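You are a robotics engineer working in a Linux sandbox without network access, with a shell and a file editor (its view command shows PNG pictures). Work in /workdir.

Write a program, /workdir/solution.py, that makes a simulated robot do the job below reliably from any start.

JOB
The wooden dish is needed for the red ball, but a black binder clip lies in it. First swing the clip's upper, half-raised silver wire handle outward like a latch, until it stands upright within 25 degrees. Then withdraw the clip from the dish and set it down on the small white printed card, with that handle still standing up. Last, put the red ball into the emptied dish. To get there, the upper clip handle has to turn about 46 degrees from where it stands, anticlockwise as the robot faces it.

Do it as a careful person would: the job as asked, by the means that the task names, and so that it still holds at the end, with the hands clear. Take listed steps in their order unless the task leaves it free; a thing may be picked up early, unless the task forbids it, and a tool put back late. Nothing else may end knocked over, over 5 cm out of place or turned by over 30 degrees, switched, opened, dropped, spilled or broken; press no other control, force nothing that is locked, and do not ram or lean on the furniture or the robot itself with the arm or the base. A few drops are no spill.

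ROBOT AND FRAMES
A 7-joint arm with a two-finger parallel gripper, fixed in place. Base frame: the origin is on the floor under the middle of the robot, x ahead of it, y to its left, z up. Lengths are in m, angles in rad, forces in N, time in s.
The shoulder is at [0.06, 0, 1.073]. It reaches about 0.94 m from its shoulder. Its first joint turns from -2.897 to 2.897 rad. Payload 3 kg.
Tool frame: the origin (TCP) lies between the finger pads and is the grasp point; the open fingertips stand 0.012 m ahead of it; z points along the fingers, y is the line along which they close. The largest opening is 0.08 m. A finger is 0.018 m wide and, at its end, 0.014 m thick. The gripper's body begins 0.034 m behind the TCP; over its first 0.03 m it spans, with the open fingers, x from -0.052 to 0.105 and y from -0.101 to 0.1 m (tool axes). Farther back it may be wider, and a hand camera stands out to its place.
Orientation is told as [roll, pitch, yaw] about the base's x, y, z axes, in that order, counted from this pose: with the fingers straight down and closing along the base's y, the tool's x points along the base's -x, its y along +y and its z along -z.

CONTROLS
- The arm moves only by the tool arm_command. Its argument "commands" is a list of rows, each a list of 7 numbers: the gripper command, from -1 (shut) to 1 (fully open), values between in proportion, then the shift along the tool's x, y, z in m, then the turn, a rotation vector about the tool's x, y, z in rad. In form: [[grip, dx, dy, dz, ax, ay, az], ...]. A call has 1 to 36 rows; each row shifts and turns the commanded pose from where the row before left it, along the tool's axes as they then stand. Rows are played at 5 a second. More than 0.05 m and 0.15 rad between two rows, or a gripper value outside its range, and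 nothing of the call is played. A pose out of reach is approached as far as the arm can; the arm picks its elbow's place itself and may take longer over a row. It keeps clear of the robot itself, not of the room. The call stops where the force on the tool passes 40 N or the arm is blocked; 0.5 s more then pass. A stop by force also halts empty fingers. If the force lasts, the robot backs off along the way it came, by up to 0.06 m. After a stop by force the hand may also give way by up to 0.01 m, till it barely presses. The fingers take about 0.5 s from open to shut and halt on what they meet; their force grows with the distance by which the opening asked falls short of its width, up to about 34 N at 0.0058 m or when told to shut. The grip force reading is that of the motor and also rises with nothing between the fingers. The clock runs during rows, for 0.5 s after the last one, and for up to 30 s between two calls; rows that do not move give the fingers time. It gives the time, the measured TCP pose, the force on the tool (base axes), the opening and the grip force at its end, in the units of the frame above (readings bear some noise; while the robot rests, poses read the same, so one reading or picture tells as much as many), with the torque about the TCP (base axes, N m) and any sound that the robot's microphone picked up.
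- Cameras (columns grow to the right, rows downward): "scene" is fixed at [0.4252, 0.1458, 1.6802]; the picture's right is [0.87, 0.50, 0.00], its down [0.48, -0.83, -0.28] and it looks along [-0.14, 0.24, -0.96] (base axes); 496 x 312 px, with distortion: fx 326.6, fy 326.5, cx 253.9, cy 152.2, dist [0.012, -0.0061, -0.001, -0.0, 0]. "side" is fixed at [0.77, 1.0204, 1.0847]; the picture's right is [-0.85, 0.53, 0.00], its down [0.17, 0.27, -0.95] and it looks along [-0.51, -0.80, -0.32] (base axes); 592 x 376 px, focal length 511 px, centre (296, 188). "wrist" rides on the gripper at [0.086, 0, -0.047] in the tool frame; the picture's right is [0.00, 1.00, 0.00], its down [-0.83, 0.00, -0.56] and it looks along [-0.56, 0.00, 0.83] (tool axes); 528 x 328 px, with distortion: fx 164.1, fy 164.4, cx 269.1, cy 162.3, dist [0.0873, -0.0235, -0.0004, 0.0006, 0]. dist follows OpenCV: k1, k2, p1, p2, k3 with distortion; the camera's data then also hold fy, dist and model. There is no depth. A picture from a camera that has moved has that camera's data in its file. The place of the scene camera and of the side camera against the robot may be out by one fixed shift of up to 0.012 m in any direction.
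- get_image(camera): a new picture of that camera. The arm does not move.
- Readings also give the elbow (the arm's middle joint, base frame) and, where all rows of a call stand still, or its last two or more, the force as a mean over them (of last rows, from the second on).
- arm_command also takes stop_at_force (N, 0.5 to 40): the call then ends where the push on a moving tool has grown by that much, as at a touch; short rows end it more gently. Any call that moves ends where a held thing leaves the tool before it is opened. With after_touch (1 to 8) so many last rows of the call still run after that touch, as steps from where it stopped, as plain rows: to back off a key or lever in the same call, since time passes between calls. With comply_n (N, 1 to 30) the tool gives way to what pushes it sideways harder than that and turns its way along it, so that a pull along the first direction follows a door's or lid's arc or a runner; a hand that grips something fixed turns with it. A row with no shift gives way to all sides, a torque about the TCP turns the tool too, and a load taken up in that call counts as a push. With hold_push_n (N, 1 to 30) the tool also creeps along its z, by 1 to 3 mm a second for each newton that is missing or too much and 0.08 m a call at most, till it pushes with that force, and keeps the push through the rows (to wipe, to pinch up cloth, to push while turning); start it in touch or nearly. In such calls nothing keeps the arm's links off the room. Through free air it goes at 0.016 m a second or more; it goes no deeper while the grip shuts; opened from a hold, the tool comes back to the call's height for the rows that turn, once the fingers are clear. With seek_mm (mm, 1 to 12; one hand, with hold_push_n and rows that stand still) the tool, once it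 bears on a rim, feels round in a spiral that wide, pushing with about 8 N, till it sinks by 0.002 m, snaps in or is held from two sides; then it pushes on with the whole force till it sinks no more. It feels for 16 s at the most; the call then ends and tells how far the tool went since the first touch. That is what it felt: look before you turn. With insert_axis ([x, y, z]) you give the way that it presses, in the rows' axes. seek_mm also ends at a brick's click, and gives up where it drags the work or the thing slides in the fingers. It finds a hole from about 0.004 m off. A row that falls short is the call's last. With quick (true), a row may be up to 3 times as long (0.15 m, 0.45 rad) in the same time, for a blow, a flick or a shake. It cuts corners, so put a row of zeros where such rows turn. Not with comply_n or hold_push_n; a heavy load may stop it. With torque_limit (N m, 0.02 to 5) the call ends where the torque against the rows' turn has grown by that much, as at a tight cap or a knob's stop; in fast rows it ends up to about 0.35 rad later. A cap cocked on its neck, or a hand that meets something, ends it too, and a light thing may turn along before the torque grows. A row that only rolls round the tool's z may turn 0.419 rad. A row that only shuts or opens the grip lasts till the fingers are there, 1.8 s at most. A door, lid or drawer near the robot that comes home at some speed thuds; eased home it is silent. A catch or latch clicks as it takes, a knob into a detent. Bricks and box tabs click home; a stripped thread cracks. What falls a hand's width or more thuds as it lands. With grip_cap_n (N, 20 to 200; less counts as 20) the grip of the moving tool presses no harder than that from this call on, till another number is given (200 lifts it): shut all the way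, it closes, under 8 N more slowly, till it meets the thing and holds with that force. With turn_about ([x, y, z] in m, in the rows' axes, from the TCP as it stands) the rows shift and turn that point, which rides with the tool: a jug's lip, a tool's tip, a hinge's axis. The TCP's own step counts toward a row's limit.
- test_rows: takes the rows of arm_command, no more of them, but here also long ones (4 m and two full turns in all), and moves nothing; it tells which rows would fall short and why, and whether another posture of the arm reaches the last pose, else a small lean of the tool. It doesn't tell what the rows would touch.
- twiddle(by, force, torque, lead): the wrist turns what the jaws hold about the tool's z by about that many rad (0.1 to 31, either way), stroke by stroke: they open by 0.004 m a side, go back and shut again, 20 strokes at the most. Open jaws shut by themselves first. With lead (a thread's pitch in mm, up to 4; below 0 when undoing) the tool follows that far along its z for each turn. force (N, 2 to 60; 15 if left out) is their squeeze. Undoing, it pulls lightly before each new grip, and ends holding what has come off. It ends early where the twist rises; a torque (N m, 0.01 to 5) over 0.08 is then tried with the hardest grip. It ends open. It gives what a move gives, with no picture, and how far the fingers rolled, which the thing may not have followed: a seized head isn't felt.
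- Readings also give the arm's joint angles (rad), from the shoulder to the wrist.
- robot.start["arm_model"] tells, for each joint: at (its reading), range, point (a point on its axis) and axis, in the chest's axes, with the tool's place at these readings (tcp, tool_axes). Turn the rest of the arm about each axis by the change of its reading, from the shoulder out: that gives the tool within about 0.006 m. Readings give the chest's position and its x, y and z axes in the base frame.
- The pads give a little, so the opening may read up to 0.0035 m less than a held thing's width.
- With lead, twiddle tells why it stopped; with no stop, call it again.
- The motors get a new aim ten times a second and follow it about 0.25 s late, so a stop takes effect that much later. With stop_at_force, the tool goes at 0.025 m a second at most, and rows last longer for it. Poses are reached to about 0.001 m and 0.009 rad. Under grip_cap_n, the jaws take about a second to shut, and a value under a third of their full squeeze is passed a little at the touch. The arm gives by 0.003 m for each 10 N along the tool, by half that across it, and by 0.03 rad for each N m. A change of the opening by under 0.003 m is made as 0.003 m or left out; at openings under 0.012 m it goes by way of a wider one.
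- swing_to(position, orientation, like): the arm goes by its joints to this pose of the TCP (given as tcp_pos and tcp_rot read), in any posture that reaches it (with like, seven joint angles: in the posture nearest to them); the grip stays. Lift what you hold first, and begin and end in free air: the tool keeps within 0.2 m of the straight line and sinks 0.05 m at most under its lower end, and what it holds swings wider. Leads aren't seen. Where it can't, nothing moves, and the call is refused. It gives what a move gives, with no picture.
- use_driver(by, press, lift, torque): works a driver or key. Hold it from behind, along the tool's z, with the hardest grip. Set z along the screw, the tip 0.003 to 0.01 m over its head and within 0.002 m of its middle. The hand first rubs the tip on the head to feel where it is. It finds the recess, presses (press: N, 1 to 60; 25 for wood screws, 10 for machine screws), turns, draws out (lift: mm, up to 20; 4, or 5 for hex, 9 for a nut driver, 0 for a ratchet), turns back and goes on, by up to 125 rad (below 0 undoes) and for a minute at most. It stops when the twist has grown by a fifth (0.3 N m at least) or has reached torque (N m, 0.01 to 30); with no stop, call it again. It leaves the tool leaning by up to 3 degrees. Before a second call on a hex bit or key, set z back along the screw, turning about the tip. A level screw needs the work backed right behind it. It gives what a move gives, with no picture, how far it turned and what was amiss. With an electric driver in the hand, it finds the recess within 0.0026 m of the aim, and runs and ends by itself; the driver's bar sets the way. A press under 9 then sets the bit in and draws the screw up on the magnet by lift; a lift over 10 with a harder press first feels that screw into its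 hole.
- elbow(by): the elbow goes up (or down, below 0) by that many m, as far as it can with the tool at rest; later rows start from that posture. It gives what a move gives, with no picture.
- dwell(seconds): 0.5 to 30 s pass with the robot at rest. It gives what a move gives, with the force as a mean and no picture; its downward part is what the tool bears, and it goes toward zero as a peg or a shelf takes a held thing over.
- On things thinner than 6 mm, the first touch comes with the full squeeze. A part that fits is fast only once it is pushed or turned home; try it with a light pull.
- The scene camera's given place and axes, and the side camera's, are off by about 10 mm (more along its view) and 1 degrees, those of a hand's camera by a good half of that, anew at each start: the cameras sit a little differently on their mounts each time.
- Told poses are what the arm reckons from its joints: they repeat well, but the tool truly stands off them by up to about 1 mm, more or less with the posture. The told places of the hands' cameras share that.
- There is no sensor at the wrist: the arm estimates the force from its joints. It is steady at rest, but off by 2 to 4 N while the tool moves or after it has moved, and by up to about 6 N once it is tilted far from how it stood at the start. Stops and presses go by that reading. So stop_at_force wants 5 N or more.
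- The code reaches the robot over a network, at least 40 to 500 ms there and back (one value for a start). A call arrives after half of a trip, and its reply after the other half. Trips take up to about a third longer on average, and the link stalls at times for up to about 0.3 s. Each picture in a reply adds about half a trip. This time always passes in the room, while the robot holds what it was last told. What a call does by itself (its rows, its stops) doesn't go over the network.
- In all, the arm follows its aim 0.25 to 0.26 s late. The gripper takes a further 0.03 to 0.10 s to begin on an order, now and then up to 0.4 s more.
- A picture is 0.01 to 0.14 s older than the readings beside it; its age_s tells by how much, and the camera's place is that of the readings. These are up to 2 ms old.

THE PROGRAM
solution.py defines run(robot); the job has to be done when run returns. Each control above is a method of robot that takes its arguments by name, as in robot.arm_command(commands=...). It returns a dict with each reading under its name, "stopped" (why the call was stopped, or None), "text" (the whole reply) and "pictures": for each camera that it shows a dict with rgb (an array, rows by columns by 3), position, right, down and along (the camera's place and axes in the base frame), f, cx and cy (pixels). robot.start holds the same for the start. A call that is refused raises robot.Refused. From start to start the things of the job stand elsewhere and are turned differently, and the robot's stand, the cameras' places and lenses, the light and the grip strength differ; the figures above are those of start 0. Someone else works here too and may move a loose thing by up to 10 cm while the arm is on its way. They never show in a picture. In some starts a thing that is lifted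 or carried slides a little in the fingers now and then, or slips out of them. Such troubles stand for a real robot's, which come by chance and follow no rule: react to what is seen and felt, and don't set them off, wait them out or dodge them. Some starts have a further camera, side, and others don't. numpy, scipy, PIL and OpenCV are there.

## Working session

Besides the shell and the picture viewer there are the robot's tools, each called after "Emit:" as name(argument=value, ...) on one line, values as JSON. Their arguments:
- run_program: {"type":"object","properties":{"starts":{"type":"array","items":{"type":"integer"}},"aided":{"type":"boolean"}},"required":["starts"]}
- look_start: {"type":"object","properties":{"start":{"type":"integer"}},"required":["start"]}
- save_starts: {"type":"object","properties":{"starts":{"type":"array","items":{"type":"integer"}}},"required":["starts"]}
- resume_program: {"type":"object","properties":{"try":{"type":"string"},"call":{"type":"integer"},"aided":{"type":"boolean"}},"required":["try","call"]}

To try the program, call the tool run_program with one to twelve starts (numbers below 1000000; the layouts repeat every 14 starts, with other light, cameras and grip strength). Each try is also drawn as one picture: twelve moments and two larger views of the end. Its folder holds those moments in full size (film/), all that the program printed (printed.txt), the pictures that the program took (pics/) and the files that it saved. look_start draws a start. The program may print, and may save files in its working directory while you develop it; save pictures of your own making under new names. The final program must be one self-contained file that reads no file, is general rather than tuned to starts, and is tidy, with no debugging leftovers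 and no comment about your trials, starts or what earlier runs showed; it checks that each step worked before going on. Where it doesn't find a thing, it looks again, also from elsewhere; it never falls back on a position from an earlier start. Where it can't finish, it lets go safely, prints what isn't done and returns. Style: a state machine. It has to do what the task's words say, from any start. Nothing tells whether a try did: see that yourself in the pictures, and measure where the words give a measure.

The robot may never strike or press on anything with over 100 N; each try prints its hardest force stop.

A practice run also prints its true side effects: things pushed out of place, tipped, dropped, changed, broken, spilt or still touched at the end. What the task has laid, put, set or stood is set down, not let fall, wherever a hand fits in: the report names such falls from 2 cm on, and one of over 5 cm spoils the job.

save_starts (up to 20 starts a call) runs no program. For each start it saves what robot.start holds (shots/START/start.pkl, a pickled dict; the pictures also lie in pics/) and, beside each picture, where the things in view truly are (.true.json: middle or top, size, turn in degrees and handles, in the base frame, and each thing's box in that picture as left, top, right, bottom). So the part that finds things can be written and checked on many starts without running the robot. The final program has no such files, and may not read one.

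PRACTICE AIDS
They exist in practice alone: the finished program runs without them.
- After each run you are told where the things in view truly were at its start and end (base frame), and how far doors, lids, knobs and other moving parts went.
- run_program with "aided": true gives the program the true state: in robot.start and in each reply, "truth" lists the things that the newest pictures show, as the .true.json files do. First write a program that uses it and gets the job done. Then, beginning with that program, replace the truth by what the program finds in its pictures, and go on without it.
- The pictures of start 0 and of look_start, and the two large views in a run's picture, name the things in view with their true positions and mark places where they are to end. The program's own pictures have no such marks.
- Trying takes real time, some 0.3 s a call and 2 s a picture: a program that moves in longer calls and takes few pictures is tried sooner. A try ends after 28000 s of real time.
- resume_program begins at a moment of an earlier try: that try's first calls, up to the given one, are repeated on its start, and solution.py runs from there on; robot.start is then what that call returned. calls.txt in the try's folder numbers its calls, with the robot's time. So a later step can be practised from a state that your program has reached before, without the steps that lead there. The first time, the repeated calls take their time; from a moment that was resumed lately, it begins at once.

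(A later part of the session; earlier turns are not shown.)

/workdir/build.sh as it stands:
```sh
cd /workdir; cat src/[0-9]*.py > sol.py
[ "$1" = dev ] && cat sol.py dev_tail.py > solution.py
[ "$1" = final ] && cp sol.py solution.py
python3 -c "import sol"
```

```bash
cd /workdir && cat src/70_job.py
```

```text
# ---------------------------------------------------------------- the job

class Job:
    """The state machine. Each state is a method that returns the name of the next one, or raises Trouble."""

    AFTER_TROUBLE = {
        "find_dish": "find_dish", "study_dish": "find_dish",
        "seek_clip": "find_dish", "examine_clip": "seek_clip", "inspect_clip": "seek_clip",
        "swing_handle": "inspect_clip", "find_card": "find_card",
        "pick_clip": "seek_clip", "carry_clip": "seek_clip", "set_clip_down": "seek_clip",
        "find_ball": "find_ball", "pick_ball": "find_ball", "carry_ball": "find_ball",
        "set_ball_down": "find_ball", "check_ball": "find_ball",
    }
    MOST_VISITS = 12
    MOST_TROUBLES = 5

    def __init__(self, robot):
        self.robot = robot
        self.arm = Arm(robot)
        self.mount = Mount()
        self.home = self.arm.pose
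        self.first_views = {name: View(picture) for name, picture in robot.start["pictures"].items() if name != "wrist"}
        self.table = self.rim = self.clip = self.card = self.ball = None
        self.card_views = []
        self.carried = None
        self.handle_is_up = self.clip_is_placed = self.ball_is_placed = False

    def run(self):
        state, visits, troubles = "find_dish", Counter(), Counter()
        while state != "done" and visits[state] < self.MOST_VISITS and troubles[state] < self.MOST_TROUBLES:
            visits[state] += 1
            try:
                state = getattr(self, state)()
            except (Trouble, self.robot.Refused) as trouble:
                print(f"{state}: {trouble}")
                troubles[state] += 1
                self.let_go()
                if troubles[state] < self.MOST_TROUBLES:
                    state = self.AFTER_TROUBLE[state]
        self.let_go()
        self.withdraw()
        self.report()

    def report(self):
        steps = ((self.handle_is_up, "standing the clip's handle upright"),
                 (self.clip_is_placed, "setting the clip on the card"),
                 (self.ball_is_placed, "putting the ball into the dish"))
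        left = [name for done, name in steps if not done]
        print("Not done: " + "; ".join(left) if left else "Done.")

    # ---- the dish

    def find_dish(self):
        def spot(view):
            heights = np.arange(0.55, 1.0, 0.03) if self.rim is None else [self.rim[2]]
            score, rim = max((spot_dish(view, view.on_plane(view.middle, height), 0.7)
                              for height in heights if height < view.at[2] - 0.1), key=lambda found: found[0])
            return rim if score > 0.55 else None

        def confirm(guess):
            yaw = bearing(guess)
            view = self.look_from(Pose.of(guess - 0.15 * heading(yaw) + 0.23 * UP, yaw))
            score, rim = max((spot_dish(view, guess + rise * UP, 0.2) for rise in np.arange(-0.1, 0.121, 0.01)),
                             key=lambda found: found[0])
            return fit_rim([view], rim, free="height") if score > 0.55 else None

        self.rim = self.search("the dish", spot, confirm)
        self.table = self.rim[2] - RIM_HEIGHT
        return "study_dish"

    def study_dish(self):
        """Look into the dish from several sides: that gives its place, how the camera sits, and the clip."""
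        target, yaw = self.rim - 0.005 * UP, bearing(self.rim)
        views = [self.look_at(target, yaw + rad(way), rad(pitch), rad(lean))
                 for way, pitch, lean in ((90, 20, 15), (0, 0, 15), (-80, 0, 20), (-90, 25, 8))]
        rim = fit_rim(views, self.rim, free="mount")
        if rim is None:
            raise Trouble("the views do not agree on the dish's place")
        self.rim, self.table = rim, rim[2] - RIM_HEIGHT
        clip = find_clip(views, self.on_table(rim, DISH_FLOOR), 0.03, self.expected_handle)
        if not clip.is_sure:
            return "seek_clip"
        self.clip, self.table = clip, clip.hinge[2] - HINGE_HEIGHT - DISH_FLOOR
        return self.next_for_clip()

    # ---- the clip

    @property
    def expected_handle(self):
        return HALF_RAISED if self.clip is None else self.clip.handle

    def next_for_clip(self):
        self.handle_is_up = abs(self.clip.handle - UPRIGHT) < UPRIGHT_PLAY
        self.clip_is_placed = (self.card is not None and not self.in_dish(self.clip.middle)
                               and self.card.margin(self.clip.body) > -0.001)
        if not self.handle_is_up:
            return "swing_handle"
        if not self.clip_is_placed:
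            return "find_card"
        return "done" if self.ball_is_placed else "find_ball"

    def seek_clip(self):
        """Look widely round the place where the clip was last."""
        around = self.on_table(self.rim if self.clip is None else self.clip.middle)
        views = [self.look_at(around, bearing(around) + way, rad(15), distance=0.2) for way in rad([-70, 70])]
        if self.in_dish(around):
            rim = fit_rim(views, self.rim)
            if rim is None or apart(rim, self.rim) > 0.005:
                return "find_dish"
        clip = find_clip(views, around, 0.13, self.expected_handle)
        if clip.support["body"] < 0.22:
            raise Trouble("the clip is not in sight")
        self.clip = Clip([*clip.values[:6], self.expected_handle])
        return "examine_clip"

    def examine_clip(self):
        """Close looks from all round show whether the clip lies flat or has tumbled."""
        guess = self.clip
        target = self.on_table(guess.middle, 0.015)
        views = [self.look_at(target, bearing(target) + way) for way in rad([150, 75, 0, -75])]
        flat = find_clip(views, self.floor_under(guess.middle), 0.018, guess.handle)
        tumbled = find_tumbled_clip(views, self.floor_under(flat.middle), guess.handle)
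        clip = flat if tumbled.is_flat or tumbled.merit < flat.merit + 0.1 else tumbled
        if not clip.is_sure:
            raise Trouble("the views do not show how the clip lies")
        self.clip = clip
        return "inspect_clip" if clip.is_flat else "find_card"

    def inspect_clip(self):
        """Two slanting looks from one side show where the flat clip lies and how its handle stands."""
        guess = self.clip
        target = self.on_table(guess.hinge, 0.018)
        pairs = [[guess.yaw + side * way for way in rad([50, 130])] for side in (1, -1)]
        yaws = min((pair for pair in pairs if all(wrist_allows(yaw, target) for yaw in pair)),
                   key=lambda pair: max(self.turn_to(yaw, target) for yaw in pair))
        views = [self.look_at(target, yaw) for yaw in sorted(yaws, key=lambda yaw: self.turn_to(yaw, target))]
        clip = find_clip(views, self.floor_under(guess.middle), 0.018, guess.handle)
        if not clip.is_sure:
            raise Trouble("the clip does not lie flat where it should be")
        self.clip = clip
        if abs(wrap(clip.yaw - guess.yaw)) > rad(25):
            return "inspect_clip"
        if self.card is not None and not self.in_dish(target):
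            self.card = self.card_beside_clip(views, 0.22)
        return self.next_for_clip()

    def pinch_poses(self, leans):
        """Poses with the handle's loop between the pads, the plainest first.

        A roll toward the robot adds reach, and a pinch farther out keeps the fingertips above the dish's rim."""
        clip = self.clip
        along = heading(clip.yaw)
        roll_axis = along * np.sign(along @ lean_toward(bearing(clip.hinge) + np.pi, 1))
        for farther, flip, roll, lean in product((0, 0.007), (0, np.pi), rad([0, 5, 9, 12]), leans):
            at = clip.on_handle(PINCH_DISTANCE + farther)
            pose = Pose.of(at, clip.yaw + flip, roll * roll_axis)
            yield pose.turned(lean_toward(clip.yaw, lean), at).turned(clip.roll * along, at)

    def pinch_handle(self, pinch):
        self.arm.open_to(PINCH_OPENING)
        seen = refine_clip([self.look_from(pinch.backed(0.05))], self.clip, [0.002, 0.002, 0, 0.03, 0, 0, 0])
        if not seen.is_sure or apart(seen.hinge, self.clip.hinge) > 0.003:
            raise Trouble("the clip is no longer where it was")
        self.arm.move(pinch, stride=0.005, force=12)
        self.arm.shut_on(LOOP_WIDTH, "the handle's loop")

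    def swing_handle(self):
        """Pinch the loop across its width and turn the hand about the clip's hinge."""
        clip = self.clip
        swing = UPRIGHT + SWING_EXTRA * np.sign(UPRIGHT - clip.handle) - clip.handle

        def stroke(pinch):
            return [pinch.turned(lean_toward(clip.yaw, -angle), clip.hinge) for angle in np.linspace(0, swing, 12)]
        poses = self.choose("the handle", map(stroke, self.pinch_poses(swing - rad([9, 4, 16, 25]))))
        self.pinch_handle(poses[0])
        self.arm.move(*poses[1:], force=18)
        self.clip = Clip([*clip.values[:6], clip.handle + swing])
        self.release(PINCH_OPENING)
        return "inspect_clip"

    def pick_clip(self):
        """Lift the clip by its handle; if it has tumbled, with a lean that lets the hand right it afterward."""
        clip = self.clip

        def can_be_righted(pinch):
            return self.is_over_table(clip.hand_for(pinch, self.on_table(clip.hinge, HINGE_HEIGHT), clip.yaw))
        pinches = self.pinch_poses(clip.pitch / 2 + rad([0, 10, -10, 20, -20]))
        pinch, = self.choose("the clip", ([pinch] for pinch in pinches if can_be_righted(pinch)))
        self.pinch_handle(pinch)
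        self.carried, self.clip_is_placed = "clip", False
        self.carry_clip_to(self.arm.pose.shifted((self.table + CLIP_CARRY - clip.lowest) * UP), force=15)
        self.look_at_held_clip()
        return "carry_clip"

    def carry_clip(self):
        """Bring the clip over the card, and see that the card is still there."""
        yaws = sorted(self.card.yaw + rad(np.arange(0, 360, 15)), key=self.awkwardness)
        over, _ = self.choose("the card", ([self.over_card(yaw, CLIP_CARRY), self.over_card(yaw)] for yaw in yaws))
        self.carry_clip_to(over)
        self.look_at_held_clip()
        for view in self.looks_while_carrying(self.carry_clip_to):
            card = self.card_beside_clip([view], 0.4)
            if card is not None:
                is_there, self.card = card is self.card, card
                return "set_clip_down" if is_there else "carry_clip"
        raise Trouble("the card is no longer in sight")

    def set_clip_down(self):
        yaw = self.clip.yaw
        self.carry_clip_to(self.over_card(yaw, 0.018), force=12)
        self.look_at_held_clip()
        self.lower(self.over_card(yaw))
        self.release(PINCH_OPENING)
        return "inspect_clip"

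    def over_card(self, yaw, height=0.0):
        """The hand's pose that holds the clip level, at this yaw and so high over the card."""
        hinge = self.on_table(self.card.middle, HINGE_HEIGHT + height) + HINGE_PAST_MIDDLE * heading(yaw)
        return self.clip.hand_for(self.arm.pose, hinge, yaw)

    def awkwardness(self, yaw):
        """Lowest where the clip lies along the card, the hand hangs over bare table, and little turning is needed."""
        hand = self.over_card(yaw)
        crowding = clutter(self.card_views, self.card, hand.points(HAND_SHADOW))
        return abs(np.sin(yaw - self.card.yaw)) + 6 * crowding + 0.1 * abs(hand.yaw - self.arm.pose.yaw)

    def carry_clip_to(self, pose, force=None):
        before = self.arm.pose
        try:
            self.arm.move(pose, stride=CARRY_STRIDE, force=force)
        finally:
            self.clip = self.clip.carried(before, self.arm.pose)
        self.check_grip(LOOP_WIDTH)

    def look_at_held_clip(self):
        """The clip may slide in the fingers: measure how it hangs now."""
        seen = held_clip(self.wrist_view(), self.clip)
        has_slid = np.linalg.norm(seen.hinge - self.clip.hinge) > 0.0035 or abs(seen.pitch - self.clip.pitch) > rad(6)
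        if has_slid and seen.support["body"] > 0.35:
            self.clip = seen

    # ---- the card

    def find_card(self):
        def spot(view):
            score, card = spot_card(view, self.on_table(self.rim), 0.6)
            return card.middle if score > 0.6 else None

        def confirm(guess):
            views, sightings = [], []
            for way in rad([-60, 30, 120, -15]):
                views.append(self.look_at(self.on_table(guess), bearing(guess) + way, distance=0.19))
                score, card = spot_card(views[-1], self.on_table(guess), 0.14)
                if score > 0.42:
                    if any(apart(card.middle, place) < 0.006 and score + other > 1.05 for other, place in sightings):
                        self.card_views = views
                        return card
                    sightings.append((score, card.middle))
                    guess = card.middle if score > 0.6 else guess
            return None

        self.card = self.search("the card", spot, confirm, None if self.card is None else self.card.middle)
        return "pick_clip"

    def card_beside_clip(self, views, least):
        """With the clip on or over it: the card as known if it still shows there, else where it shows, else None."""
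        for view in views:
            view.cover(self.clip.body)
        here = max(spot_card(view, self.card.middle, 0.003, [self.card.yaw])[0] for view in views)
        score, card = max((spot_card(view, self.card.middle, 0.14) for view in views), key=lambda found: found[0])
        if score > max(0.48, here + 0.1):
            return card
        return self.card if here > least else None

    # ---- the ball

    def ball_yaws(self, ball):
        """The hand comes from the dish's side, with its camera toward the dish if the wrist allows that."""
        yaw = azimuth(ball - self.rim) if apart(ball, self.rim) > 0.2 else bearing(ball)
        return [yaw + way for way in rad([0, 20, -20, 40, -40, 60, -60]) if wrist_allows(yaw + way, ball)]

    def ball_near(self, view, place, reach):
        balls = [ball for score, ball in spot_balls(view, self.table) if score > 0.35 and apart(ball, place) < reach]
        return balls[0] if balls else None

    def find_ball(self):
        def spot(view):
            return self.ball_near(view, SHOULDER, 0.9)

        def confirm(guess):
            yaw = self.ball_yaws(guess)[0]
            stand = Pose.of(self.on_table(guess, 0.15) - 0.05 * heading(yaw), yaw)
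            self.travel(stand.shifted(-0.06 * heading(yaw)))
            self.arm.move(stand, force=15)
            return self.ball_near(self.wrist_view(), guess, 0.25)

        self.ball_is_placed = False
        self.arm.open_to(FULL_OPENING)
        self.ball = self.search("the ball", spot, confirm, self.ball)
        return "check_ball" if self.in_dish(self.ball) else "pick_ball"

    def pick_ball(self):
        self.arm.open_to(BALL_OPENING)
        for _ in range(3):
            at, away = self.on_table(self.ball, BALL_GRASP), bearing(self.ball)
            grasp, = self.choose("the ball", ([Pose.of(at, yaw, lean_toward(away, -lean))]
                                              for lean in rad([0, 8, 15]) for yaw in self.ball_yaws(at)), BALL_OPENING)
            self.arm.move(grasp.at_height(self.table + 0.09), force=15)
            aim, self.ball = self.ball, self.ball_near(self.wrist_view(), self.ball, 0.13)
            if self.ball is None:
                raise Trouble("the ball is no longer where it was")
            if apart(self.ball, aim) < 0.008:
                break
        else:
            raise Trouble("the ball does not lie still")
        grasp = grasp.shifted(level(self.ball - aim))
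        self.arm.move(grasp.shifted(0.04 * UP), grasp, stride=0.005, force=12)
        self.arm.shut_on(BALL_WIDTH, "the ball")
        self.carried = "ball"
        self.carry_ball_through(grasp.at_height(self.table + BALL_CARRY), force=15)
        return "carry_ball"

    def ball_rest(self):
        """The hand's pose with the ball on the middle of the dish's floor."""
        at, away = self.on_table(self.rim, DISH_FLOOR + BALL_RADIUS + 0.001), bearing(self.rim)
        return self.choose("the dish", ([Pose.of(at, away, lean_toward(away, -lean))] for lean in rad([0, 8, 15, 20])))[0]

    def carry_ball(self):
        """Bring the ball low over the table to the dish, rising where it passes the clip."""
        over = self.ball_rest().at_height(self.table + BALL_CARRY)
        way = self.arm.pose.at_height(over.at[2]).steps_to(over, 0.8 * CARRY_STRIDE, 0.1)
        self.carry_ball_through(*(step.shifted(0.02 * ramp(apart(step.at, self.clip.hinge), 0.085, 0.05) * UP)
                                  for step in way))
        for view in self.looks_while_carrying(self.carry_ball_through):
            view.cover(self.arm.pose.points(corners(*[(-BALL_RADIUS, BALL_RADIUS)] * 3)))
            rim = fit_rim([view], self.rim)
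            if rim is not None:
                shift, self.rim = apart(rim, self.rim), rim
                return "set_ball_down" if shift < 0.01 else "carry_ball"
        raise Trouble("the dish is no longer in sight")

    def carry_ball_through(self, *poses, force=None):
        try:
            self.arm.move(*poses, stride=CARRY_STRIDE, force=force)
        finally:
            self.ball = self.on_table(self.arm.pose.at, BALL_RADIUS)
        self.check_grip(BALL_WIDTH)

    def set_ball_down(self):
        rest = self.ball_rest()
        self.carry_ball_through(rest.shifted(0.035 * UP), rest.shifted(0.015 * UP), force=12)
        self.lower(rest)
        self.release(BALL_RELEASE)
        return "check_ball"

    def check_ball(self):
        for way in rad([0, 70]):
            view = self.look_at(self.rim, bearing(self.rim) + way, rad(20))
            rim = fit_rim([view], self.rim)
            if rim is not None and self.ball_near(view, rim, DISH_RADIUS - 0.012) is not None:
                self.rim, self.ball_is_placed = rim, True
                return "inspect_clip"
        raise Trouble("the ball is not seen in the dish")

    # ---- shared by the states

    def on_table(self, point, height=0.0):
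        return np.array([*point[:2], self.table + height])

    def in_dish(self, point):
        return apart(point, self.rim) < DISH_RADIUS

    def turn_to(self, yaw, point):
        return abs(Pose.of(point, yaw).yaw - self.arm.pose.yaw)

    def floor_under(self, point):
        return self.on_table(point, DISH_FLOOR * self.in_dish(point))

    def is_over_table(self, pose):
        return pose.points(HAND_BODY)[:, 2].min() > self.table + 0.006

    def is_clear_of_dish(self, pose, opening):
        """Whether neither the gripper's body nor the fingers meet the rim on their way in along the tool."""
        fingers = corners((-0.009, 0.009), (-opening / 2 - 0.014, opening / 2 + 0.014), (0.012,))
        rim = (self.rim + RIM_TOP - pose.at) @ pose.axes
        for part, margin in ((HAND_BODY, 0.005), (fingers, 0.002)):
            under = np.all((rim[:, :2] > part.min(axis=0)[:2] - margin) & (rim[:, :2] < part.max(axis=0)[:2] + margin), axis=1)
            if np.any(rim[under, 2] < part[:, 2].max() + margin):
                return False
        return True

    def choose(self, name, options, opening=PINCH_OPENING):
        """The first list of poses that the hand can take."""
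        for poses in options:
            is_clear = all(self.is_over_table(pose) and self.is_clear_of_dish(pose, opening) for pose in poses)
            if is_clear and self.arm.reaches(poses):
                return poses
        raise Trouble(f"{name} is out of reach")

    def travel(self, goal):
        """Go there with the empty hand, keeping above the things on the table."""
        here = self.arm.pose
        floor = min(here.at[2], goal.at[2]) if self.table is None else self.table + TRAVEL_HEIGHT
        way = [pose.at_height(floor) for pose in (here, goal) if pose.at[2] < floor - 0.002]
        self.arm.move(*way, goal)

    def wrist_view(self):
        return View(self.robot.get_image(camera="wrist")["pictures"]["wrist"], self.mount, self.arm.reading)

    def fixed_views(self):
        return (View(self.robot.get_image(camera=name)["pictures"][name]) for name in self.first_views)

    def look_from(self, pose):
        self.travel(pose)
        return self.wrist_view()

    def look_at(self, target, yaw, pitch=0.0, lean=0.0, distance=0.15):
        """A picture with the target in its middle; the hand leans farther toward the robot where reach needs it."""
        def stand(extra):
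            axes = Pose.of(target, yaw, lean_toward(yaw, pitch) + lean_toward(bearing(target), -lean - extra)).axes
            sight, at = axes @ CAMERA_ALONG, target - axes @ CAMERA_AT
            return [Pose(at - sight * max(distance, (at[2] - self.table - TRAVEL_HEIGHT) / sight[2]), axes)]
        self.arm.open_to(max(self.arm.gap, PINCH_OPENING))
        return self.look_from(*self.choose("a place to look from", map(stand, rad([0, 8, 16, 26]))))

    def outlooks(self):
        """Pictures of the whole table, with the hand in ever new places."""
        yield from self.first_views.values()
        yield from self.fixed_views()
        for way in rad([0, -25, 25, -50]):
            yaw = bearing(self.home.at if self.rim is None else self.rim) + way
            stand = Pose.of([*(SHOULDER + 0.4 * heading(yaw))[:2], self.home.at[2]], yaw)
            if self.arm.reaches([stand]):
                yield self.look_from(stand)
                yield from self.fixed_views()

    def looks_while_carrying(self, carry_to):
        """Pictures of what lies round the hand, which turns on the spot between them."""
        yield self.wrist_view()
        here = self.arm.pose
        for way in rad([70, -70, 140, -140]):
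            turned = Pose.of(here.at, here.yaw + way, here.lean)
            if self.arm.reaches([turned]):
                carry_to(turned)
                yield self.wrist_view()

    def search(self, name, spot, confirm, last_place=None):
        """Take guesses from the outlooks until a close look confirms one."""
        for guess in chain([last_place], map(spot, self.outlooks())):
            if guess is not None and 0.25 < apart(guess, SHOULDER) < 0.95:
                found = confirm(guess)
                if found is not None:
                    return found
        raise Trouble(f"{name} is not in sight")

    def check_grip(self, width):
        if self.arm.gap < 0.4 * width:
            raise Trouble(f"the {self.carried} has slipped out of the fingers")

    def lower(self, goal):
        """Go down until the held thing rests, or to the goal."""
        before = self.arm.pose
        self.arm.feel_to(goal, stride=0.0015, force=6)
        if self.carried == "clip":
            self.clip = self.clip.carried(before, self.arm.pose)

    def release(self, opening):
        self.arm.open_to(opening)
        self.carried = None
        self.arm.move(self.arm.pose.shifted(0.04 * UP), stride=0.005, force=15)

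    def let_go(self):
        """Set down what the hand still carries, open it and lift it clear."""
        if self.table is None:
            return
        try:
            if self.carried and self.arm.gap > 0.005:
                self.lower(self.arm.pose.at_height(self.table + BALL_RADIUS))
            elif self.carried:
                self.arm.wait(2.0)
            self.carried = None
            if self.arm.grip < 0:
                self.arm.open_to(max(PINCH_OPENING, self.arm.gap + 0.008))
            if self.arm.pose.at[2] < self.table + TRAVEL_HEIGHT:
                self.arm.feel_to(self.arm.pose.at_height(self.table + TRAVEL_HEIGHT), stride=0.01)
        except self.robot.Refused as refusal:
            print(f"could not let go: {refusal}")

    def withdraw(self):
        """Raise the hand well clear of everything."""
        here = self.arm.pose
        inward = -0.05 * heading(bearing(here.at)) * (apart(here.at, SHOULDER) > 0.55)
        try:
            self.arm.feel_to(here.at_height(max(here.at[2], self.home.at[2])).shifted(inward))
        except self.robot.Refused as refusal:
            print(f"could not withdraw: {refusal}")


def run(robot):
    Job(robot).run()
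```

```bash
cd /workdir && sh build.sh dev && cat lg.sh summ.py tools.py
```

```text
# lg.sh run from-pattern count
awk -v p="$2" '$0~p{f=1} f' runs/$1/log.txt | grep -v "choose" | sed -e 's/ q4,7.*STOP/ STOP/' -e 's/ q4,7 [-0-9. ]*//' -e "s/{'stop_at_force': \([0-9]*\)}/f\1/" -e "s/, ('\(red\|wooden\|cardb\|comput\|duct\|left\|right\|mouse\|lamp\|white p\|three\|marker\|cross\|contro\|brown\|monit\|beige\|green\|video\|card r\)[^)]*)//g" | cut -c1-${4:-210} | head -$3
import sys,glob,re
for d in sorted(glob.glob('runs/%s*'%sys.argv[1]),key=lambda d:int(d.split('start')[1])):
    L=open(d+'/log.txt').read().split('\n'); st=''; o=[]
    for l in L:
        if l.startswith('STATE'): st=l.split()[1]; o.append('\n   ' if 0 else '|'+''.join(w[0] for w in st.split('_')).upper())
        m=re.search(r'spot_card \[([-0-9.]+)',l)
        if m: o.append('c%.0f'%(100*float(m[1])))
        m=re.search(r"find_clip.*'body': ([0-9.]+), 'lower': ([0-9.]+), 'upper': ([0-9.]+)",l)
        if m: o.append('k%.0f/%.0f/%.0f'%tuple(100*float(x) for x in m.groups()))
        m=re.search(r'spot_balls \[\[([-0-9.]+)',l)
        if m: o.append('b%.0f'%(100*float(m[1])))
        if 'fit_rim None' in l: o.append('RIMNONE')
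        if 'STOP' in l: o.append('STOP')
    print(d.split('start')[1],' '.join(o))
import pickle, json, numpy as np, cv2
def load(s):
    d=pickle.load(open(f'/workdir/shots/{s}/start.pkl','rb'))
    T={}
    for c in d['pictures']:
        for t in json.load(open(f'/workdir/shots/{s}/pics/000_{c}.true.json'))['things']:
            key=t['name']+('_top' if 'top' in t else '')
            T[key]=t
    return d,T
def proj(p,P):
    P=np.atleast_2d(P)-np.asarray(p['position'])
    x=P@np.asarray(p['right']);y=P@np.asarray(p['down']);z=P@np.asarray(p['along'])
    x=x/z;y=y/z
    if 'dist' in p:
        k1,k2,p1,p2,k3=p['dist'];r2=x*x+y*y
        k=1+k1*r2+k2*r2**2+k3*r2**3
        x,y=x*k+2*p1*x*y+p2*(r2+2*x*x), y*k+p1*(r2+2*y*y)+2*p2*x*y
    return np.stack([p['f']*x+p['cx'],p.get('fy',p['f'])*y+p['cy']],-1)
import glob,os
def sheet(ims,cols,path='/workdir/pics/z.png',scale=1.0,labels=None):
    ims=[np.ascontiguousarray(i[:,:,::-1]) if i.ndim==3 else cv2.cvtColor(i,cv2.COLOR_GRAY2BGR) for i in ims]
    h=max(i.shape[0] for i in ims); w=max(i.shape[1] for i in ims)
    ims=[cv2.copyMakeBorder(i,0,h-i.shape[0],0,w-i.shape[1],0) for i in ims]
    if scale!=1: ims=[cv2.resize(i,None,fx=scale,fy=scale,interpolation=cv2.INTER_CUBIC if scale>1 else cv2.INTER_AREA) for i in ims]
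    if labels:
        for i,l in zip(ims,labels): cv2.putText(i,str(l),(3,14),0,0.5,(0,255,255),1)
    while len(ims)%cols: ims.append(ims[0]*0)
    cv2.imwrite(path,np.vstack([np.hstack(ims[i:i+cols]) for i in range(0,len(ims),cols)]))
def pk(run,tag,cam='wrist',k=0):
    return pickle.load(open(sorted(glob.glob(f'/workdir/runs/{run}/*_{tag}_{cam}.pkl'))[k],'rb'))
RUNS=['003_start1','003_start12']+[f'004_start{i}' for i in range(2,12)]
np.set_printoptions(suppress=True,precision=2,linewidth=200)
def exact_dish(T):
    g=0.05/2**.5; o=np.array([0.4596,0.6293]); d=np.array(T['wooden dish_top']['top'][:2])
    return np.r_[o+np.round((d-o)/g)*g,0.779]
def calview(run,tag,k=0,cam='wrist',_c={}):
    import sol
    if not _c: _c.update(pickle.load(open('/workdir/cal.pkl','rb')))
    x,off=_c[run]; m=sol.Mount(); m.error=x[:6].copy(); m.offsets=list(off)
    p,d,T=pk(run,tag,cam,k)
    return sol.View(p,m,d),T,x[6:9]
def crop(v,P,half=40,scale=5,lines=None,gain=1.0):
    c=np.round(v.project(P)).astype(int); im=np.clip(v.rgb*gain,0,255).astype(np.uint8)
    im=cv2.copyMakeBorder(im,half,half,half,half,0)[c[1]:c[1]+2*half,c[0]:c[0]+2*half]
    im=cv2.resize(im,None,fx=scale,fy=scale,interpolation=cv2.INTER_CUBIC)
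    for L,col in lines or []:
        q=(v.project(L)-c+half+0.5)*scale-0.5
        for a in q: cv2.circle(im,tuple(int(t) for t in np.round(a)),1,col,-1)
    return im
def dv(run,n):
    import sol
    p,d,e,o=pickle.load(open(f'/workdir/runs/{run}/v{n:02d}.pkl','rb')); m=sol.Mount(); m.error=e; m.offsets=list(o)
    return sol.View(p,m,d)
def groups(run):
    "(state, picture numbers, truth list) before each find_clip"
    import ast
    out=[];ns=[];st='';T={}
    for l in open(f'/workdir/runs/{run}/log.txt'):
        if l.startswith('STATE'): st=l.split()[1]; ns=[]
        if l.startswith('  picture'):
            ns.append(int(l.split()[1])); 
            for t in ast.literal_eval(l[l.index('['):]): T[t[0]+('T' if t[3] is not None else '')]=t
        if 'find_clip' in l: out.append((st,list(ns),dict(T)))
    return out
```

Emit:
run_program(starts=[29,1,3,10], aided=true)

```text
start 29: the program ran to its end; ended at 147 s after 92 calls; force stops 0; side effects: none; picture: runs/011_start29/film.png
truly, at the start (base frame, m): upper clip handle middle [0.497, 0.662, 0.771], turned to 44.3 degrees (shut 0.0, open 145.0); binder clip middle [0.481, 0.679, 0.76], turned -135.0 degrees; white card middle [0.541, 0.555, 0.75], turned -52.0 degrees; red ball middle [0.687, 0.24, 0.773], turned -135.0 degrees; wooden dish top [0.495, 0.665, 0.754], turned -135.0 degrees; cardboard chute middle [0.459, 0.381, 0.792], turned -135.0 degrees; computer mouse middle [0.379, 0.223, 0.766], turned -143.0 degrees; right mouse button middle [0.383, 0.196, 0.774], slid to -0.0 (shut 0.0, open 0.001); mouse wheel middle [0.394, 0.202, 0.773], turned to 0.0 degrees (shut 0.0, open 360.0); left mouse button middle [0.404, 0.212, 0.774], slid to -0.0 (shut 0.0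, open 0.001)
truly, at the end (base frame, m): upper clip handle middle [0.543, 0.561, 0.772], turned to 89.6 degrees (shut 0.0, open 145.0); binder clip middle [0.536, 0.554, 0.757], turned -44.0 degrees; white card middle [0.541, 0.555, 0.75], turned -52.0 degrees; red ball middle [0.494, 0.664, 0.77], turned -12.0 degrees; wooden dish top [0.495, 0.665, 0.754], turned -135.0 degrees; binder clip jaw middle [0.536, 0.554, 0.758], turned to -0.0 degrees (shut 0.0, open 28.0); lower clip handle middle [0.558, 0.576, 0.751], turned to 0.0 degrees (shut 0.0, open 176.0); cardboard chute middle [0.459, 0.381, 0.792], turned -135.0 degrees; wooden dish middle [0.495, 0.665, 0.765], turned -135.0 degrees; cardboard sheet middle [0.605, 0.346, 0.751], turned -137.0 degrees; duct tape roll middle [0.557, 0.3, 0.777], turned -135.0 degrees; lamp shade middle [0.758, 0.721, 1.127], turned to -0.0 degrees (shut 0.0, open -35.0); white power cable middle [0.77, 0.544, 0.753]; three-pin coupler middle [0.795, 0.422, 0.751], turned -95.0 degrees; three-pin plug middle [0.794, 0.41, 0.751], turned -5.0 degrees; white power plug middle [0.812, 0.41, 0.763], turned -170.0 degrees
truly, parts that move: upper clip handle turns from 0 (shut) to 145 (open) degrees: 44.3 at the start, 44.3 to 89.6 on the way, 89.6 at the end; right mouse button slides from 0 (shut) to 1 (open) mm: -0 at the start, -0 to -0 on the way, -0 at the end; mouse wheel turns from 0 (shut) to 360 (open) degrees: 0 at the start, 0 to 0 on the way, 0 at the end; left mouse button slides from 0 (shut) to 1 (open) mm: -0 at the start, -0 to -0 on the way, -0 at the end; binder clip jaw turns from 0 (shut) to 28 (open) degrees: -0 at the start, -0 to -0 on the way, -0 at the end; lower clip handle turns from 0 (shut)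 to 176 (open) degrees: 0 at the start, 0 to 0.1 on the way, 0 at the end; lamp shade turns from 0 (shut) to -35 (open) degrees: -0 at the start, -0 to -0 on the way, -0 at the end; monitor screen turns from 0 (shut) to 16 (open) degrees: -0 at the start, -0 to -0 on the way, -0 at the end
Done.

start 1: the program ran to its end; ended at 144 s after 92 calls; force stops 0; side effects: none; picture: runs/011_start1/film.png
truly, at the start (base frame, m): upper clip handle middle [0.497, 0.662, 0.771], turned to 44.3 degrees (shut 0.0, open 145.0); binder clip middle [0.481, 0.679, 0.76], turned -135.0 degrees; white card middle [0.541, 0.555, 0.75], turned -52.0 degrees; red ball middle [0.687, 0.24, 0.773], turned -135.0 degrees; wooden dish top [0.495, 0.665, 0.754], turned -135.0 degrees; cardboard chute middle [0.459, 0.381, 0.792], turned -135.0 degrees; computer mouse middle [0.379, 0.223, 0.766], turned -143.0 degrees; left mouse button middle [0.404, 0.212, 0.774], slid to -0.0 (shut 0.0, open 0.001); right mouse button middle [0.383, 0.196, 0.774], slid to -0.0 (shut 0.0, open 0.001); binder clip jaw middle [0.481, 0.679, 0.761], turned to -0.0 degrees (shut 0.0, open 28.0); wooden dish middle [0.495, 0.665, 0.765], turned -135.0 degrees; lower clip handle middle [0.502, 0.657, 0.755], turned to 0.0 degrees (shut 0.0, open 176.0); duct tape roll middle [0.557, 0.3, 0.777], turned -135.0 degrees
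truly, at the end (base frame, m): upper clip handle middle [0.544, 0.561, 0.772], turned to 90.0 degrees (shut 0.0, open 145.0); binder clip middle [0.536, 0.554, 0.757], turned -50.0 degrees; white card middle [0.541, 0.555, 0.75], turned -52.0 degrees; red ball middle [0.494, 0.665, 0.77], turned -12.0 degrees; wooden dish top [0.495, 0.665, 0.754], turned -135.0 degrees; binder clip jaw middle [0.536, 0.555, 0.758], turned to -0.0 degrees (shut 0.0, open 28.0); lower clip handle middle [0.56, 0.574, 0.751], turned to 0.0 degrees (shut 0.0, open 176.0); cardboard chute middle [0.459, 0.381, 0.792], turned -135.0 degrees; wooden dish middle [0.495, 0.665, 0.765], turned -135.0 degrees; lamp shade middle [0.757, 0.721, 1.127], turned to -0.0 degrees (shut 0.0, open -35.0); duct tape roll middle [0.557, 0.3, 0.777], turned -135.0 degrees; cardboard sheet middle [0.605, 0.346, 0.751], turned -137.0 degrees; white power cable middle [0.77, 0.544, 0.753]; three-pin coupler middle [0.795, 0.422, 0.751], turned -95.0 degrees; three-pin plug middle [0.794, 0.41, 0.751], turned -5.0 degrees; white power plug middle [0.812, 0.41, 0.763], turned -170.0 degrees
truly, parts that move: upper clip handle turns from 0 (shut) to 145 (open) degrees: 44.3 at the start, 44.3 to 90 on the way, 90 at the end; left mouse button slides from 0 (shut) to 1 (open) mm: -0 at the start, -0 to -0 on the way, -0 at the end; right mouse button slides from 0 (shut) to 1 (open) mm: -0 at the start, -0 to -0 on the way, -0 at the end; binder clip jaw turns from 0 (shut) to 28 (open) degrees: -0 at the start, -0 to -0 on the way, -0 at the end; lower clip handle turns from 0 (shut) to 176 (open) degrees: 0 at the start, 0 to 0.1 on the way, 0 at the end; lamp shade turns from 0 (shut) to -35 (open) degrees: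 -0 at the start, -0 to -0 on the way, -0 at the end; monitor screen turns from 0 (shut) to 16 (open) degrees: -0 at the start, -0 to -0 on the way, -0 at the end
Done.

start 3: the program ran to its end; ended at 135 s after 91 calls; force stops 0; side effects: none; picture: runs/011_start3/film.png
truly, at the start (base frame, m): upper clip handle middle [0.497, 0.662, 0.771], turned to 44.3 degrees (shut 0.0, open 145.0); binder clip middle [0.481, 0.679, 0.76], turned -135.0 degrees; white card middle [0.342, 0.515, 0.75], turned 168.0 degrees; red ball middle [0.687, 0.24, 0.773], turned -135.0 degrees; wooden dish top [0.495, 0.665, 0.754], turned -135.0 degrees; monitor power button middle [0.64, 0.053, 0.834], slid to -0.0 (shut 0.0, open 0.002); left mouse button middle [0.404, 0.212, 0.774], slid to -0.0 (shut 0.0, open 0.001); mouse wheel middle [0.394, 0.202, 0.773], turned to 0.0 degrees (shut 0.0, open 360.0); right mouse button middle [0.383, 0.196, 0.774], slid to -0.0 (shut 0.0, open 0.001); mouse receiver plug middle [0.583, 0.089, 0.767], turned -67.0 degrees; beige computer lid middle [0.631, 0.098, 0.781], turned -157.0 degrees; monitor screen middle [0.766, 0.145, 0.95], turned to -0.0 degrees (shut 0.0, open 16.0); computer mouse middle [0.379, 0.223, 0.766], turned -143.0 degrees; green mini computer middle [0.631, 0.098, 0.763], turned -157.0 degrees; duct tape roll middle [0.557, 0.3, 0.777], turned -135.0 degrees; computer power plug middle [0.683, 0.107, 0.766], turned -67.0 degrees
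truly, at the end (base frame, m): upper clip handle middle [0.343, 0.521, 0.772], turned to 87.5 degrees (shut 0.0, open 145.0); binder clip middle [0.341, 0.51, 0.757], turned -10.0 degrees; white card middle [0.342, 0.515, 0.75], turned 168.0 degrees; red ball middle [0.494, 0.664, 0.77], turned -12.0 degrees; wooden dish top [0.495, 0.665, 0.754], turned -135.0 degrees; binder clip jaw middle [0.341, 0.51, 0.758], turned to -0.0 degrees (shut 0.0, open 28.0); lower clip handle middle [0.347, 0.54, 0.751], turned to 0.0 degrees (shut 0.0, open 176.0); cardboard chute middle [0.459, 0.381, 0.792], turned -135.0 degrees; computer mouse middle [0.379, 0.223, 0.766], turned -143.0 degrees; wooden dish middle [0.495, 0.665, 0.765], turned -135.0 degrees; left mouse button middle [0.404, 0.212, 0.774], slid to -0.0 (shut 0.0, open 0.001); right mouse button middle [0.383, 0.196, 0.774], slid to -0.0 (shut 0.0, open 0.001); duct tape roll middle [0.557, 0.3, 0.777], turned -135.0 degrees; cardboard sheet middle [0.605, 0.346, 0.751], turned -137.0 degrees
truly, parts that move: upper clip handle turns from 0 (shut) to 145 (open) degrees: 44.3 at the start, 44 to 87.5 on the way, 87.5 at the end; monitor power button slides from 0 (shut) to 2 (open) mm: -0 at the start, -0 to -0 on the way, -0 at the end; left mouse button slides from 0 (shut) to 1 (open) mm: -0 at the start, -0 to -0 on the way, -0 at the end; mouse wheel turns from 0 (shut) to 360 (open) degrees: 0 at the start, 0 to 0 on the way, 0 at the end; right mouse button slides from 0 (shut) to 1 (open) mm: -0 at the start, -0 to -0 on the way, -0 at the end; monitor screen turns from 0 (shut) to 16 (open) degrees: -0 at the start, -0 to -0 on the way, -0 at the end; lower clip handle turns from 0 (shut) to 176 (open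) degrees: 0 at the start, 0 to 0.1 on the way, 0 at the end; binder clip jaw turns from 0 (shut) to 28 (open) degrees: -0 at the start, -0 to -0 on the way, -0 at the end
Done.

start 10: the program ran to its end; ended at 150 s after 102 calls; force stops 0; side effects: none; picture: runs/011_start10/film.png
truly, at the start (base frame, m): upper clip handle middle [0.462, 0.698, 0.771], turned to 44.3 degrees (shut 0.0, open 145.0); white card middle [0.124, 0.472, 0.75], turned 49.0 degrees; red ball middle [0.652, 0.276, 0.773], turned -135.0 degrees; wooden dish top [0.459, 0.7, 0.754], turned -135.0 degrees; monitor power button middle [0.605, 0.088, 0.834], slid to -0.0 (shut 0.0, open 0.002); mouse receiver plug middle [0.548, 0.124, 0.767], turned -67.0 degrees; monitor screen middle [0.731, 0.18, 0.95], turned to -0.0 degrees (shut 0.0, open 16.0); beige computer lid middle [0.595, 0.134, 0.781], turned -157.0 degrees; left mouse button middle [0.368, 0.247, 0.774], slid to -0.0 (shut 0.0, open 0.001); mouse wheel middle [0.359, 0.238, 0.773], turned to 0.0 degrees (shut 0.0, open 360.0); right mouse button middle [0.348, 0.231, 0.774], slid to -0.0 (shut 0.0, open 0.001); green mini computer middle [0.595, 0.134, 0.763], turned -157.0 degrees; computer mouse middle [0.343, 0.259, 0.766], turned -143.0 degrees; duct tape roll middle [0.522, 0.335, 0.777], turned -135.0 degrees; video lead middle [0.676, 0.063, 0.772]; card reader lead middle [0.651, 0.028, 0.763]
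truly, at the end (base frame, m): upper clip handle middle [0.121, 0.479, 0.772], turned to 89.8 degrees (shut 0.0, open 145.0); white card middle [0.124, 0.472, 0.75], turned 49.0 degrees; red ball middle [0.459, 0.699, 0.77], turned -9.0 degrees; wooden dish top [0.459, 0.7, 0.754], turned -135.0 degrees; binder clip jaw middle [0.128, 0.473, 0.758], turned to -0.0 degrees (shut 0.0, open 28.0); lower clip handle middle [0.105, 0.493, 0.751], turned to 0.2 degrees (shut 0.0, open 176.0); cardboard chute middle [0.424, 0.416, 0.792], turned -135.0 degrees; computer mouse middle [0.343, 0.259, 0.766], turned -143.0 degrees; right mouse button middle [0.348, 0.231, 0.774], slid to -0.0 (shut 0.0, open 0.001); left mouse button middle [0.368, 0.247, 0.774], slid to -0.0 (shut 0.0, open 0.001)
truly, parts that move: upper clip handle turns from 0 (shut) to 145 (open) degrees: 44.3 at the start, 44.2 to 89.9 on the way, 89.8 at the end; monitor power button slides from 0 (shut) to 2 (open) mm: -0 at the start, -0 to -0 on the way, -0 at the end; monitor screen turns from 0 (shut) to 16 (open) degrees: -0 at the start, -0 to -0 on the way, -0 at the end; left mouse button slides from 0 (shut) to 1 (open) mm: -0 at the start, -0 to -0 on the way, -0 at the end; mouse wheel turns from 0 (shut) to 360 (open) degrees: 0 at the start, 0 to 0 on the way, 0 at the end; right mouse button slides from 0 (shut) to 1 (open) mm: -0 at the start, -0 to -0 on the way, -0 at the end; binder clip jaw turns from 0 (shut) to 28 (open) degrees: -0 at the start, -0 to -0 on the way, -0 at the end; lower clip handle turns from 0 (shut) to 176 (open) degrees: 0 at the start, 0 to 0.2 on the way, 0.2 at the end
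Done.
```

```bash
cd /workdir && python3 summ.py 011; sh lg.sh 011_start29 "STATE swing" 70
```

```text
1 |FD |SD k46/67/56 |SH |IC k43/76/60 |FC c88 c75 c58 |PC |CC c44 c44 |SCD |IC k82/82/64 c49 c61 c49 c61 |FB b100 b100 |PB b100 |CB |SBD |CB b98 |IC k82/81/67 c53 c55 c53 c55
3 |FD |SD k48/60/48 |SH |IC k42/67/56 |FC c86 c86 c79 |PC |CC c60 c60 |SCD |IC k75/70/63 c55 c38 c55 c38 |FB b100 b100 |PB b100 |CB |SBD |CB b86 |IC k74/68/63 c51 c34 c51 c34
10 |FD |SD k46/64/45 |SH |IC k47/66/53 |FC c88 c85 c87 |PC |CC c48 c50 |SCD |IC k77/63/58 c57 c58 c57 c58 |FB b93 b100 |PB b100 |CB |SBD |CB b91 |IC k77/62/60 c56 c58 c56 c58
29 |FD |SD k49/68/53 |SH |IC k48/79/64 |FC c46 c81 c61 c69 |PC |CC c46 c46 |SCD |IC k81/82/75 c52 c55 c52 c55 |FB b100 b100 |PB b100 |CB |SBD |CB b94 |IC k80/81/75 c53 c54 c53 c54
STATE swing_handle t 19.4 table 0.7498
  move 1 {} Pose([0.5172 0.6475 0.8388] yaw -32 lean [20. 17.]) gap 0.0337 F [0.3, -0.9, -1.5]
  move 8 {} Pose([0.5255 0.6332 0.8187] yaw -45 lean [29. 29.]) gap 0.0337 F [1.1, -1.3, 0.4]
  picture 6 [('upper cl', [0.489, 0.67, 0.757], 44.3, None), ('binder c', [0.481, 0.679, 0.76], -135.0, 0), ('white ca', [0.541, 0.555, 0.75], -52.0, 0), ('binder c', [0.472, 0.687, 0.766], -0.0, None)]
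  move 12 f12 Pose([0.5029 0.6573 0.7802] yaw -45 lean [29. 29.]) gap 0.0337 F [0.7, 0.7, 0.1]
  move 1 {'grip_cap_n': 20} Pose([0.5029 0.6573 0.7804] yaw -45 lean [29. 29.]) gap 0.0162 F [0.6, 0.8, 0.0]
  move 12 f18 Pose([0.4868 0.6732 0.7879] yaw -45 lean [-3. -3.]) gap 0.0161 F [0.2, 1.2, 0.9]
  move 1 {} Pose([0.4865 0.6731 0.7874] yaw -45 lean [-3. -3.]) gap 0.0342 F [-0.6, 2.1, -1.2]
  move 10 f15 Pose([0.4872 0.6729 0.8268] yaw -45 lean [-3. -3.]) gap 0.0342 F [-1.8, 1.8, -2.2]
STATE inspect_clip t 35.8 table 0.7498
  move 10 {} Pose([0.4861 0.6706 0.8499] yaw 5 lean [-0. -0.]) gap 0.0342 F [-1.7, 1.0, -0.5]
  picture 7 [('upper cl', [0.487, 0.67, 0.757], 88.6, None), ('binder c', [0.479, 0.679, 0.76], -134.0, 0), ('white ca', [0.541, 0.555, 0.75], -52.0, 0), ('binder c', [0.47, 0.687, 0.766], -0.0, None)]
  move 13 {} Pose([0.4891 0.6684 0.8503] yaw 85 lean [-0. -0.]) gap 0.0342 F [-1.5, 0.0, -1.8]
  picture 8 [('upper cl', [0.487, 0.67, 0.757], 88.6, None), ('binder c', [0.479, 0.679, 0.76], -134.0, 0), ('white ca', [0.541, 0.555, 0.75], -52.0, 0), ('binder c', [0.47, 0.687, 0.766], -0.0, None)]
     find_clip Clip([0.4872 0.6702 0.7568] yaw -43.8 roll 0.0 pitch 0.0 handle 95.7 {'body': 0.48, 'lower': 0.79, 'upper': 0.64})
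STATE find_card t 42.2 table 0.7498
     spot_card [0.4603, Card([0.534 0.542 0.75 ] 40)]
     spot_card [0.8056, Card([0.528 0.56  0.75 ] 40)]
  move 15 {} Pose([0.5076 0.5635 0.8584] yaw -10 lean [ 0. -0.]) gap 0.0342 F [-2.8, 0.3, -1.5]
  picture 9 [('upper cl', [0.487, 0.67, 0.757], 88.6, None), ('binder c', [0.479, 0.679, 0.76], -134.0, 0), ('white ca', [0.541, 0.555, 0.75], -52.0, 0), ('binder c', [0.47, 0.687, 0.766], -0.0, None)]
     spot_card [0.6097, Card([0.543 0.554 0.75 ] 40)]
  move 14 {} Pose([0.5385 0.5333 0.86  ] yaw 79 lean [0. 0.]) gap 0.0342 F [-1.5, 0.7, 0.8]
  picture 10 [('upper cl', [0.487, 0.67, 0.757], 88.6, None), ('binder c', [0.479, 0.679, 0.76], -134.0, 0), ('white ca', [0.541, 0.555, 0.75], -52.0, 0), ('binder c', [0.47, 0.687, 0.766], -0.0, None)]
     spot_card [0.6873, Card([0.54  0.557 0.75 ] 40)]
STATE pick_clip t 55.7 table 0.7498
  move 20 {} Pose([0.4846 0.6727 0.8364] yaw -44 lean [-0. -0.]) gap 0.0342 F [-0.4, 1.1, -0.9]
  picture 11 [('upper cl', [0.487, 0.67, 0.757], 88.6, None), ('binder c', [0.479, 0.679, 0.76], -134.0, 0), ('white ca', [0.541, 0.555, 0.75], -52.0, 0), ('binder c', [0.47, 0.687, 0.766], -0.0, None)]
  move 11 f12 Pose([0.4854 0.6725 0.7873] yaw -44 lean [0. 0.]) gap 0.0342 F [-1.3, 0.4, -1.8]
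  move 1 {'grip_cap_n': 20} Pose([0.4854 0.6725 0.7874] yaw -44 lean [0. 0.]) gap 0.0161 F [-1.3, 0.4, -1.7]
  move 4 f15 Pose([0.4853 0.6723 0.8235] yaw -44 lean [0. 0.]) gap 0.0161 F [0.3, 1.2, -1.2]
  picture 12 [('upper cl', [0.488, 0.67, 0.793], 88.8, None), ('binder c', [0.479, 0.679, 0.796], -133.0, 0), ('white ca', [0.541, 0.555, 0.75], -52.0, 0), ('binder c', [0.47, 0.687, 0.802], -0.0, None)]
     held_clip Clip([0.4863 0.6709 0.7935] yaw -42.9 roll 0.0 pitch -2.8 handle 95.7 {'body': 0.54, 'lower': 0.65, 'upper': 0.73})
STATE carry_clip t 68.0 table 0.7498
  move 14 {} Pose([0.543  0.5601 0.8232] yaw 40 lean [-0.  0.]) gap 0.016 F [0.2, 1.4, -0.8]
  picture 13 [('upper cl', [0.544, 0.563, 0.792], 88.6, None), ('binder c', [0.536, 0.554, 0.796], -44.0, 2), ('white ca', [0.541, 0.555, 0.75], -52.0, 0), ('binder c', [0.528, 0.545, 0.802], -0.0, None)]
     held_clip Clip([0.5436 0.5619 0.7933] yaw 44.3 roll 0.1 pitch 0.5 handle 95.7 {'body': 0.84, 'lower': 0.77, 'upper': 0.6})
  picture 14 [('upper cl', [0.544, 0.563, 0.793], 88.6, None), ('binder c', [0.536, 0.554, 0.796], -44.0, 2), ('white ca', [0.541, 0.555, 0.75], -52.0, 0), ('binder c', [0.528, 0.545, 0.802], -0.0, None)]
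     spot_card [0.4628, Card([0.54  0.557 0.75 ] 40)]
     spot_card [0.4628, Card([0.54  0.557 0.75 ] 40)]
STATE set_clip_down t 71.9 table 0.7498
  move 3 f12 Pose([0.5426 0.5602 0.8009] yaw 40 lean [-0.  0.]) gap 0.016 F [-1.4, 0.3, -2.5]
  picture 15 [('upper cl', [0.544, 0.563, 0.77], 88.5, None), ('binder c', [0.536, 0.554, 0.774], -43.0, 2), ('white ca', [0.541, 0.555, 0.75], -52.0, 0), ('binder c', [0.528, 0.545, 0.78], -0.0, None)]
     held_clip Clip([0.5439 0.5627 0.7702] yaw 44.8 roll 0.1 pitch -0.4 handle 95.7 {'body': 0.82, 'lower': 0.77, 'upper': 0.58})
  move 13 f6 Pose([0.5428 0.5603 0.7843] yaw 40 lean [ 0. -0.]) gap 0.016 F [-1.0, 1.3, 0.5]
  move 1 {} Pose([0.5427 0.5599 0.7832] yaw 40 lean [ 0. -0.]) gap 0.034 F [-1.3, 0.5, -0.2]
  move 10 f15 Pose([0.5429 0.5602 0.823 ] yaw 40 lean [ 0. -0.]) gap 0.034 F [0.9, 2.1, -2.4]
STATE inspect_clip t 81.8 table 0.7498
  move 10 {} Pose([0.5454 0.5596 0.8499] yaw 90 lean [-0.  0.]) gap 0.034 F [0.1, 1.2, -1.3]
  picture 16 [('upper cl', [0.545, 0.563, 0.753], 89.6, None), ('binder c', [0.536, 0.554, 0.757], -44.0, 0), ('white ca', [0.541, 0.555, 0.75], -52.0, 0), ('binder c', [0.528, 0.546, 0.763], -0.0, None)]
  move 13 {} Pose([0.5476 0.5611 0.8505] yaw 170 lean [ 0. -0.]) gap 0.034 F [-1.4, 2.3, -2.3]
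  picture 17 [('upper cl', [0.545, 0.563, 0.753], 89.6, None), ('binder c', [0.536, 0.554, 0.757], -44.0, 0), ('white ca', [0.541, 0.555, 0.75], -52.0, 0), ('binder c', [0.528, 0.546, 0.763], -0.0, None)]
     find_clip Clip([0.5441 0.5633 0.7523] yaw 46.1 roll 0.0 pitch 0.0 handle 96.9 {'body': 0.81, 'lower': 0.82, 'upper': 0.75})
     spot_card [0.5211, Card([0.543 0.554 0.75 ] 40)]
     spot_card [0.554, Card([0.54  0.557 0.75 ] 40)]
     spot_card [0.5211, Card([0.543 0.554 0.75 ] 40)]
     spot_card [0.554, Card([0.54  0.557 0.75 ] 40)]
STATE find_ball t 88.3 table 0.7498
  move 1 {} Pose([0.5476 0.5611 0.8504] yaw 170 lean [ 0. -0.]) gap 0.0799 F [-1.2, 2.2, -2.1]
     spot_balls [[0.9967, [0.6806 0.229  0.7695]], [0.8455, [0.6804 0.2292 0.7695]]]
  move 36 {} Pose([0.6379 0.3307 0.8995] yaw -67 lean [-0. -0.]) gap 0.0799 F [-2.5, 1.8, -1.3]
  move 3 f15 Pose([0.6605 0.2751 0.9001] yaw -67 lean [-0. -0.]) gap 0.0799 F [-0.9, 0.4, -0.9]
  picture 18 [('upper cl', [0.545, 0.563, 0.753], 89.6, None), ('binder c', [0.536, 0.554, 0.757], -44.0, 0), ('white ca', [0.541, 0.555, 0.75], -52.0, 0), ('foil sac', [0.786, 0.203, 0.753], None, None)]
     spot_balls [[1.0, [0.6881 0.2391 0.7695]], [0.8822, [0.6878 0.2394 0.7695]]]
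STATE pick_ball t 102.1 table 0.7498
  move 1 {} Pose([0.6604 0.2753 0.9001] yaw -67 lean [-0. -0.]) gap 0.058 F [-0.9, 0.3, -0.7]
  move 4 f15 Pose([0.688  0.2384 0.8383] yaw -66 lean [0. 0.]) gap 0.058 F [-2.3, -0.3, 1.5]
  picture 19 [('upper cl', [0.545, 0.563, 0.753], 89.6, None), ('binder c', [0.536, 0.554, 0.757], -44.0, 0), ('white ca', [0.541, 0.555, 0.75], -52.0, 0), ('foil sac', [0.786, 0.203, 0.753], None, None), ('sin
     spot_balls [[1.0, [0.6877 0.2396 0.7695]], [0.9432, [0.6874 0.2399 0.7695]]]
  move 16 f12 Pose([0.6876 0.2394 0.7717] yaw -66 lean [0. 0.]) gap 0.058 F [0.1, 2.1, 0.5]
  move 1 {'grip_cap_n': 20} Pose([0.6876 0.2394 0.7718] yaw -66 lean [0. 0.]) gap 0.0318 F [0.0, 2.1, 0.6]
```

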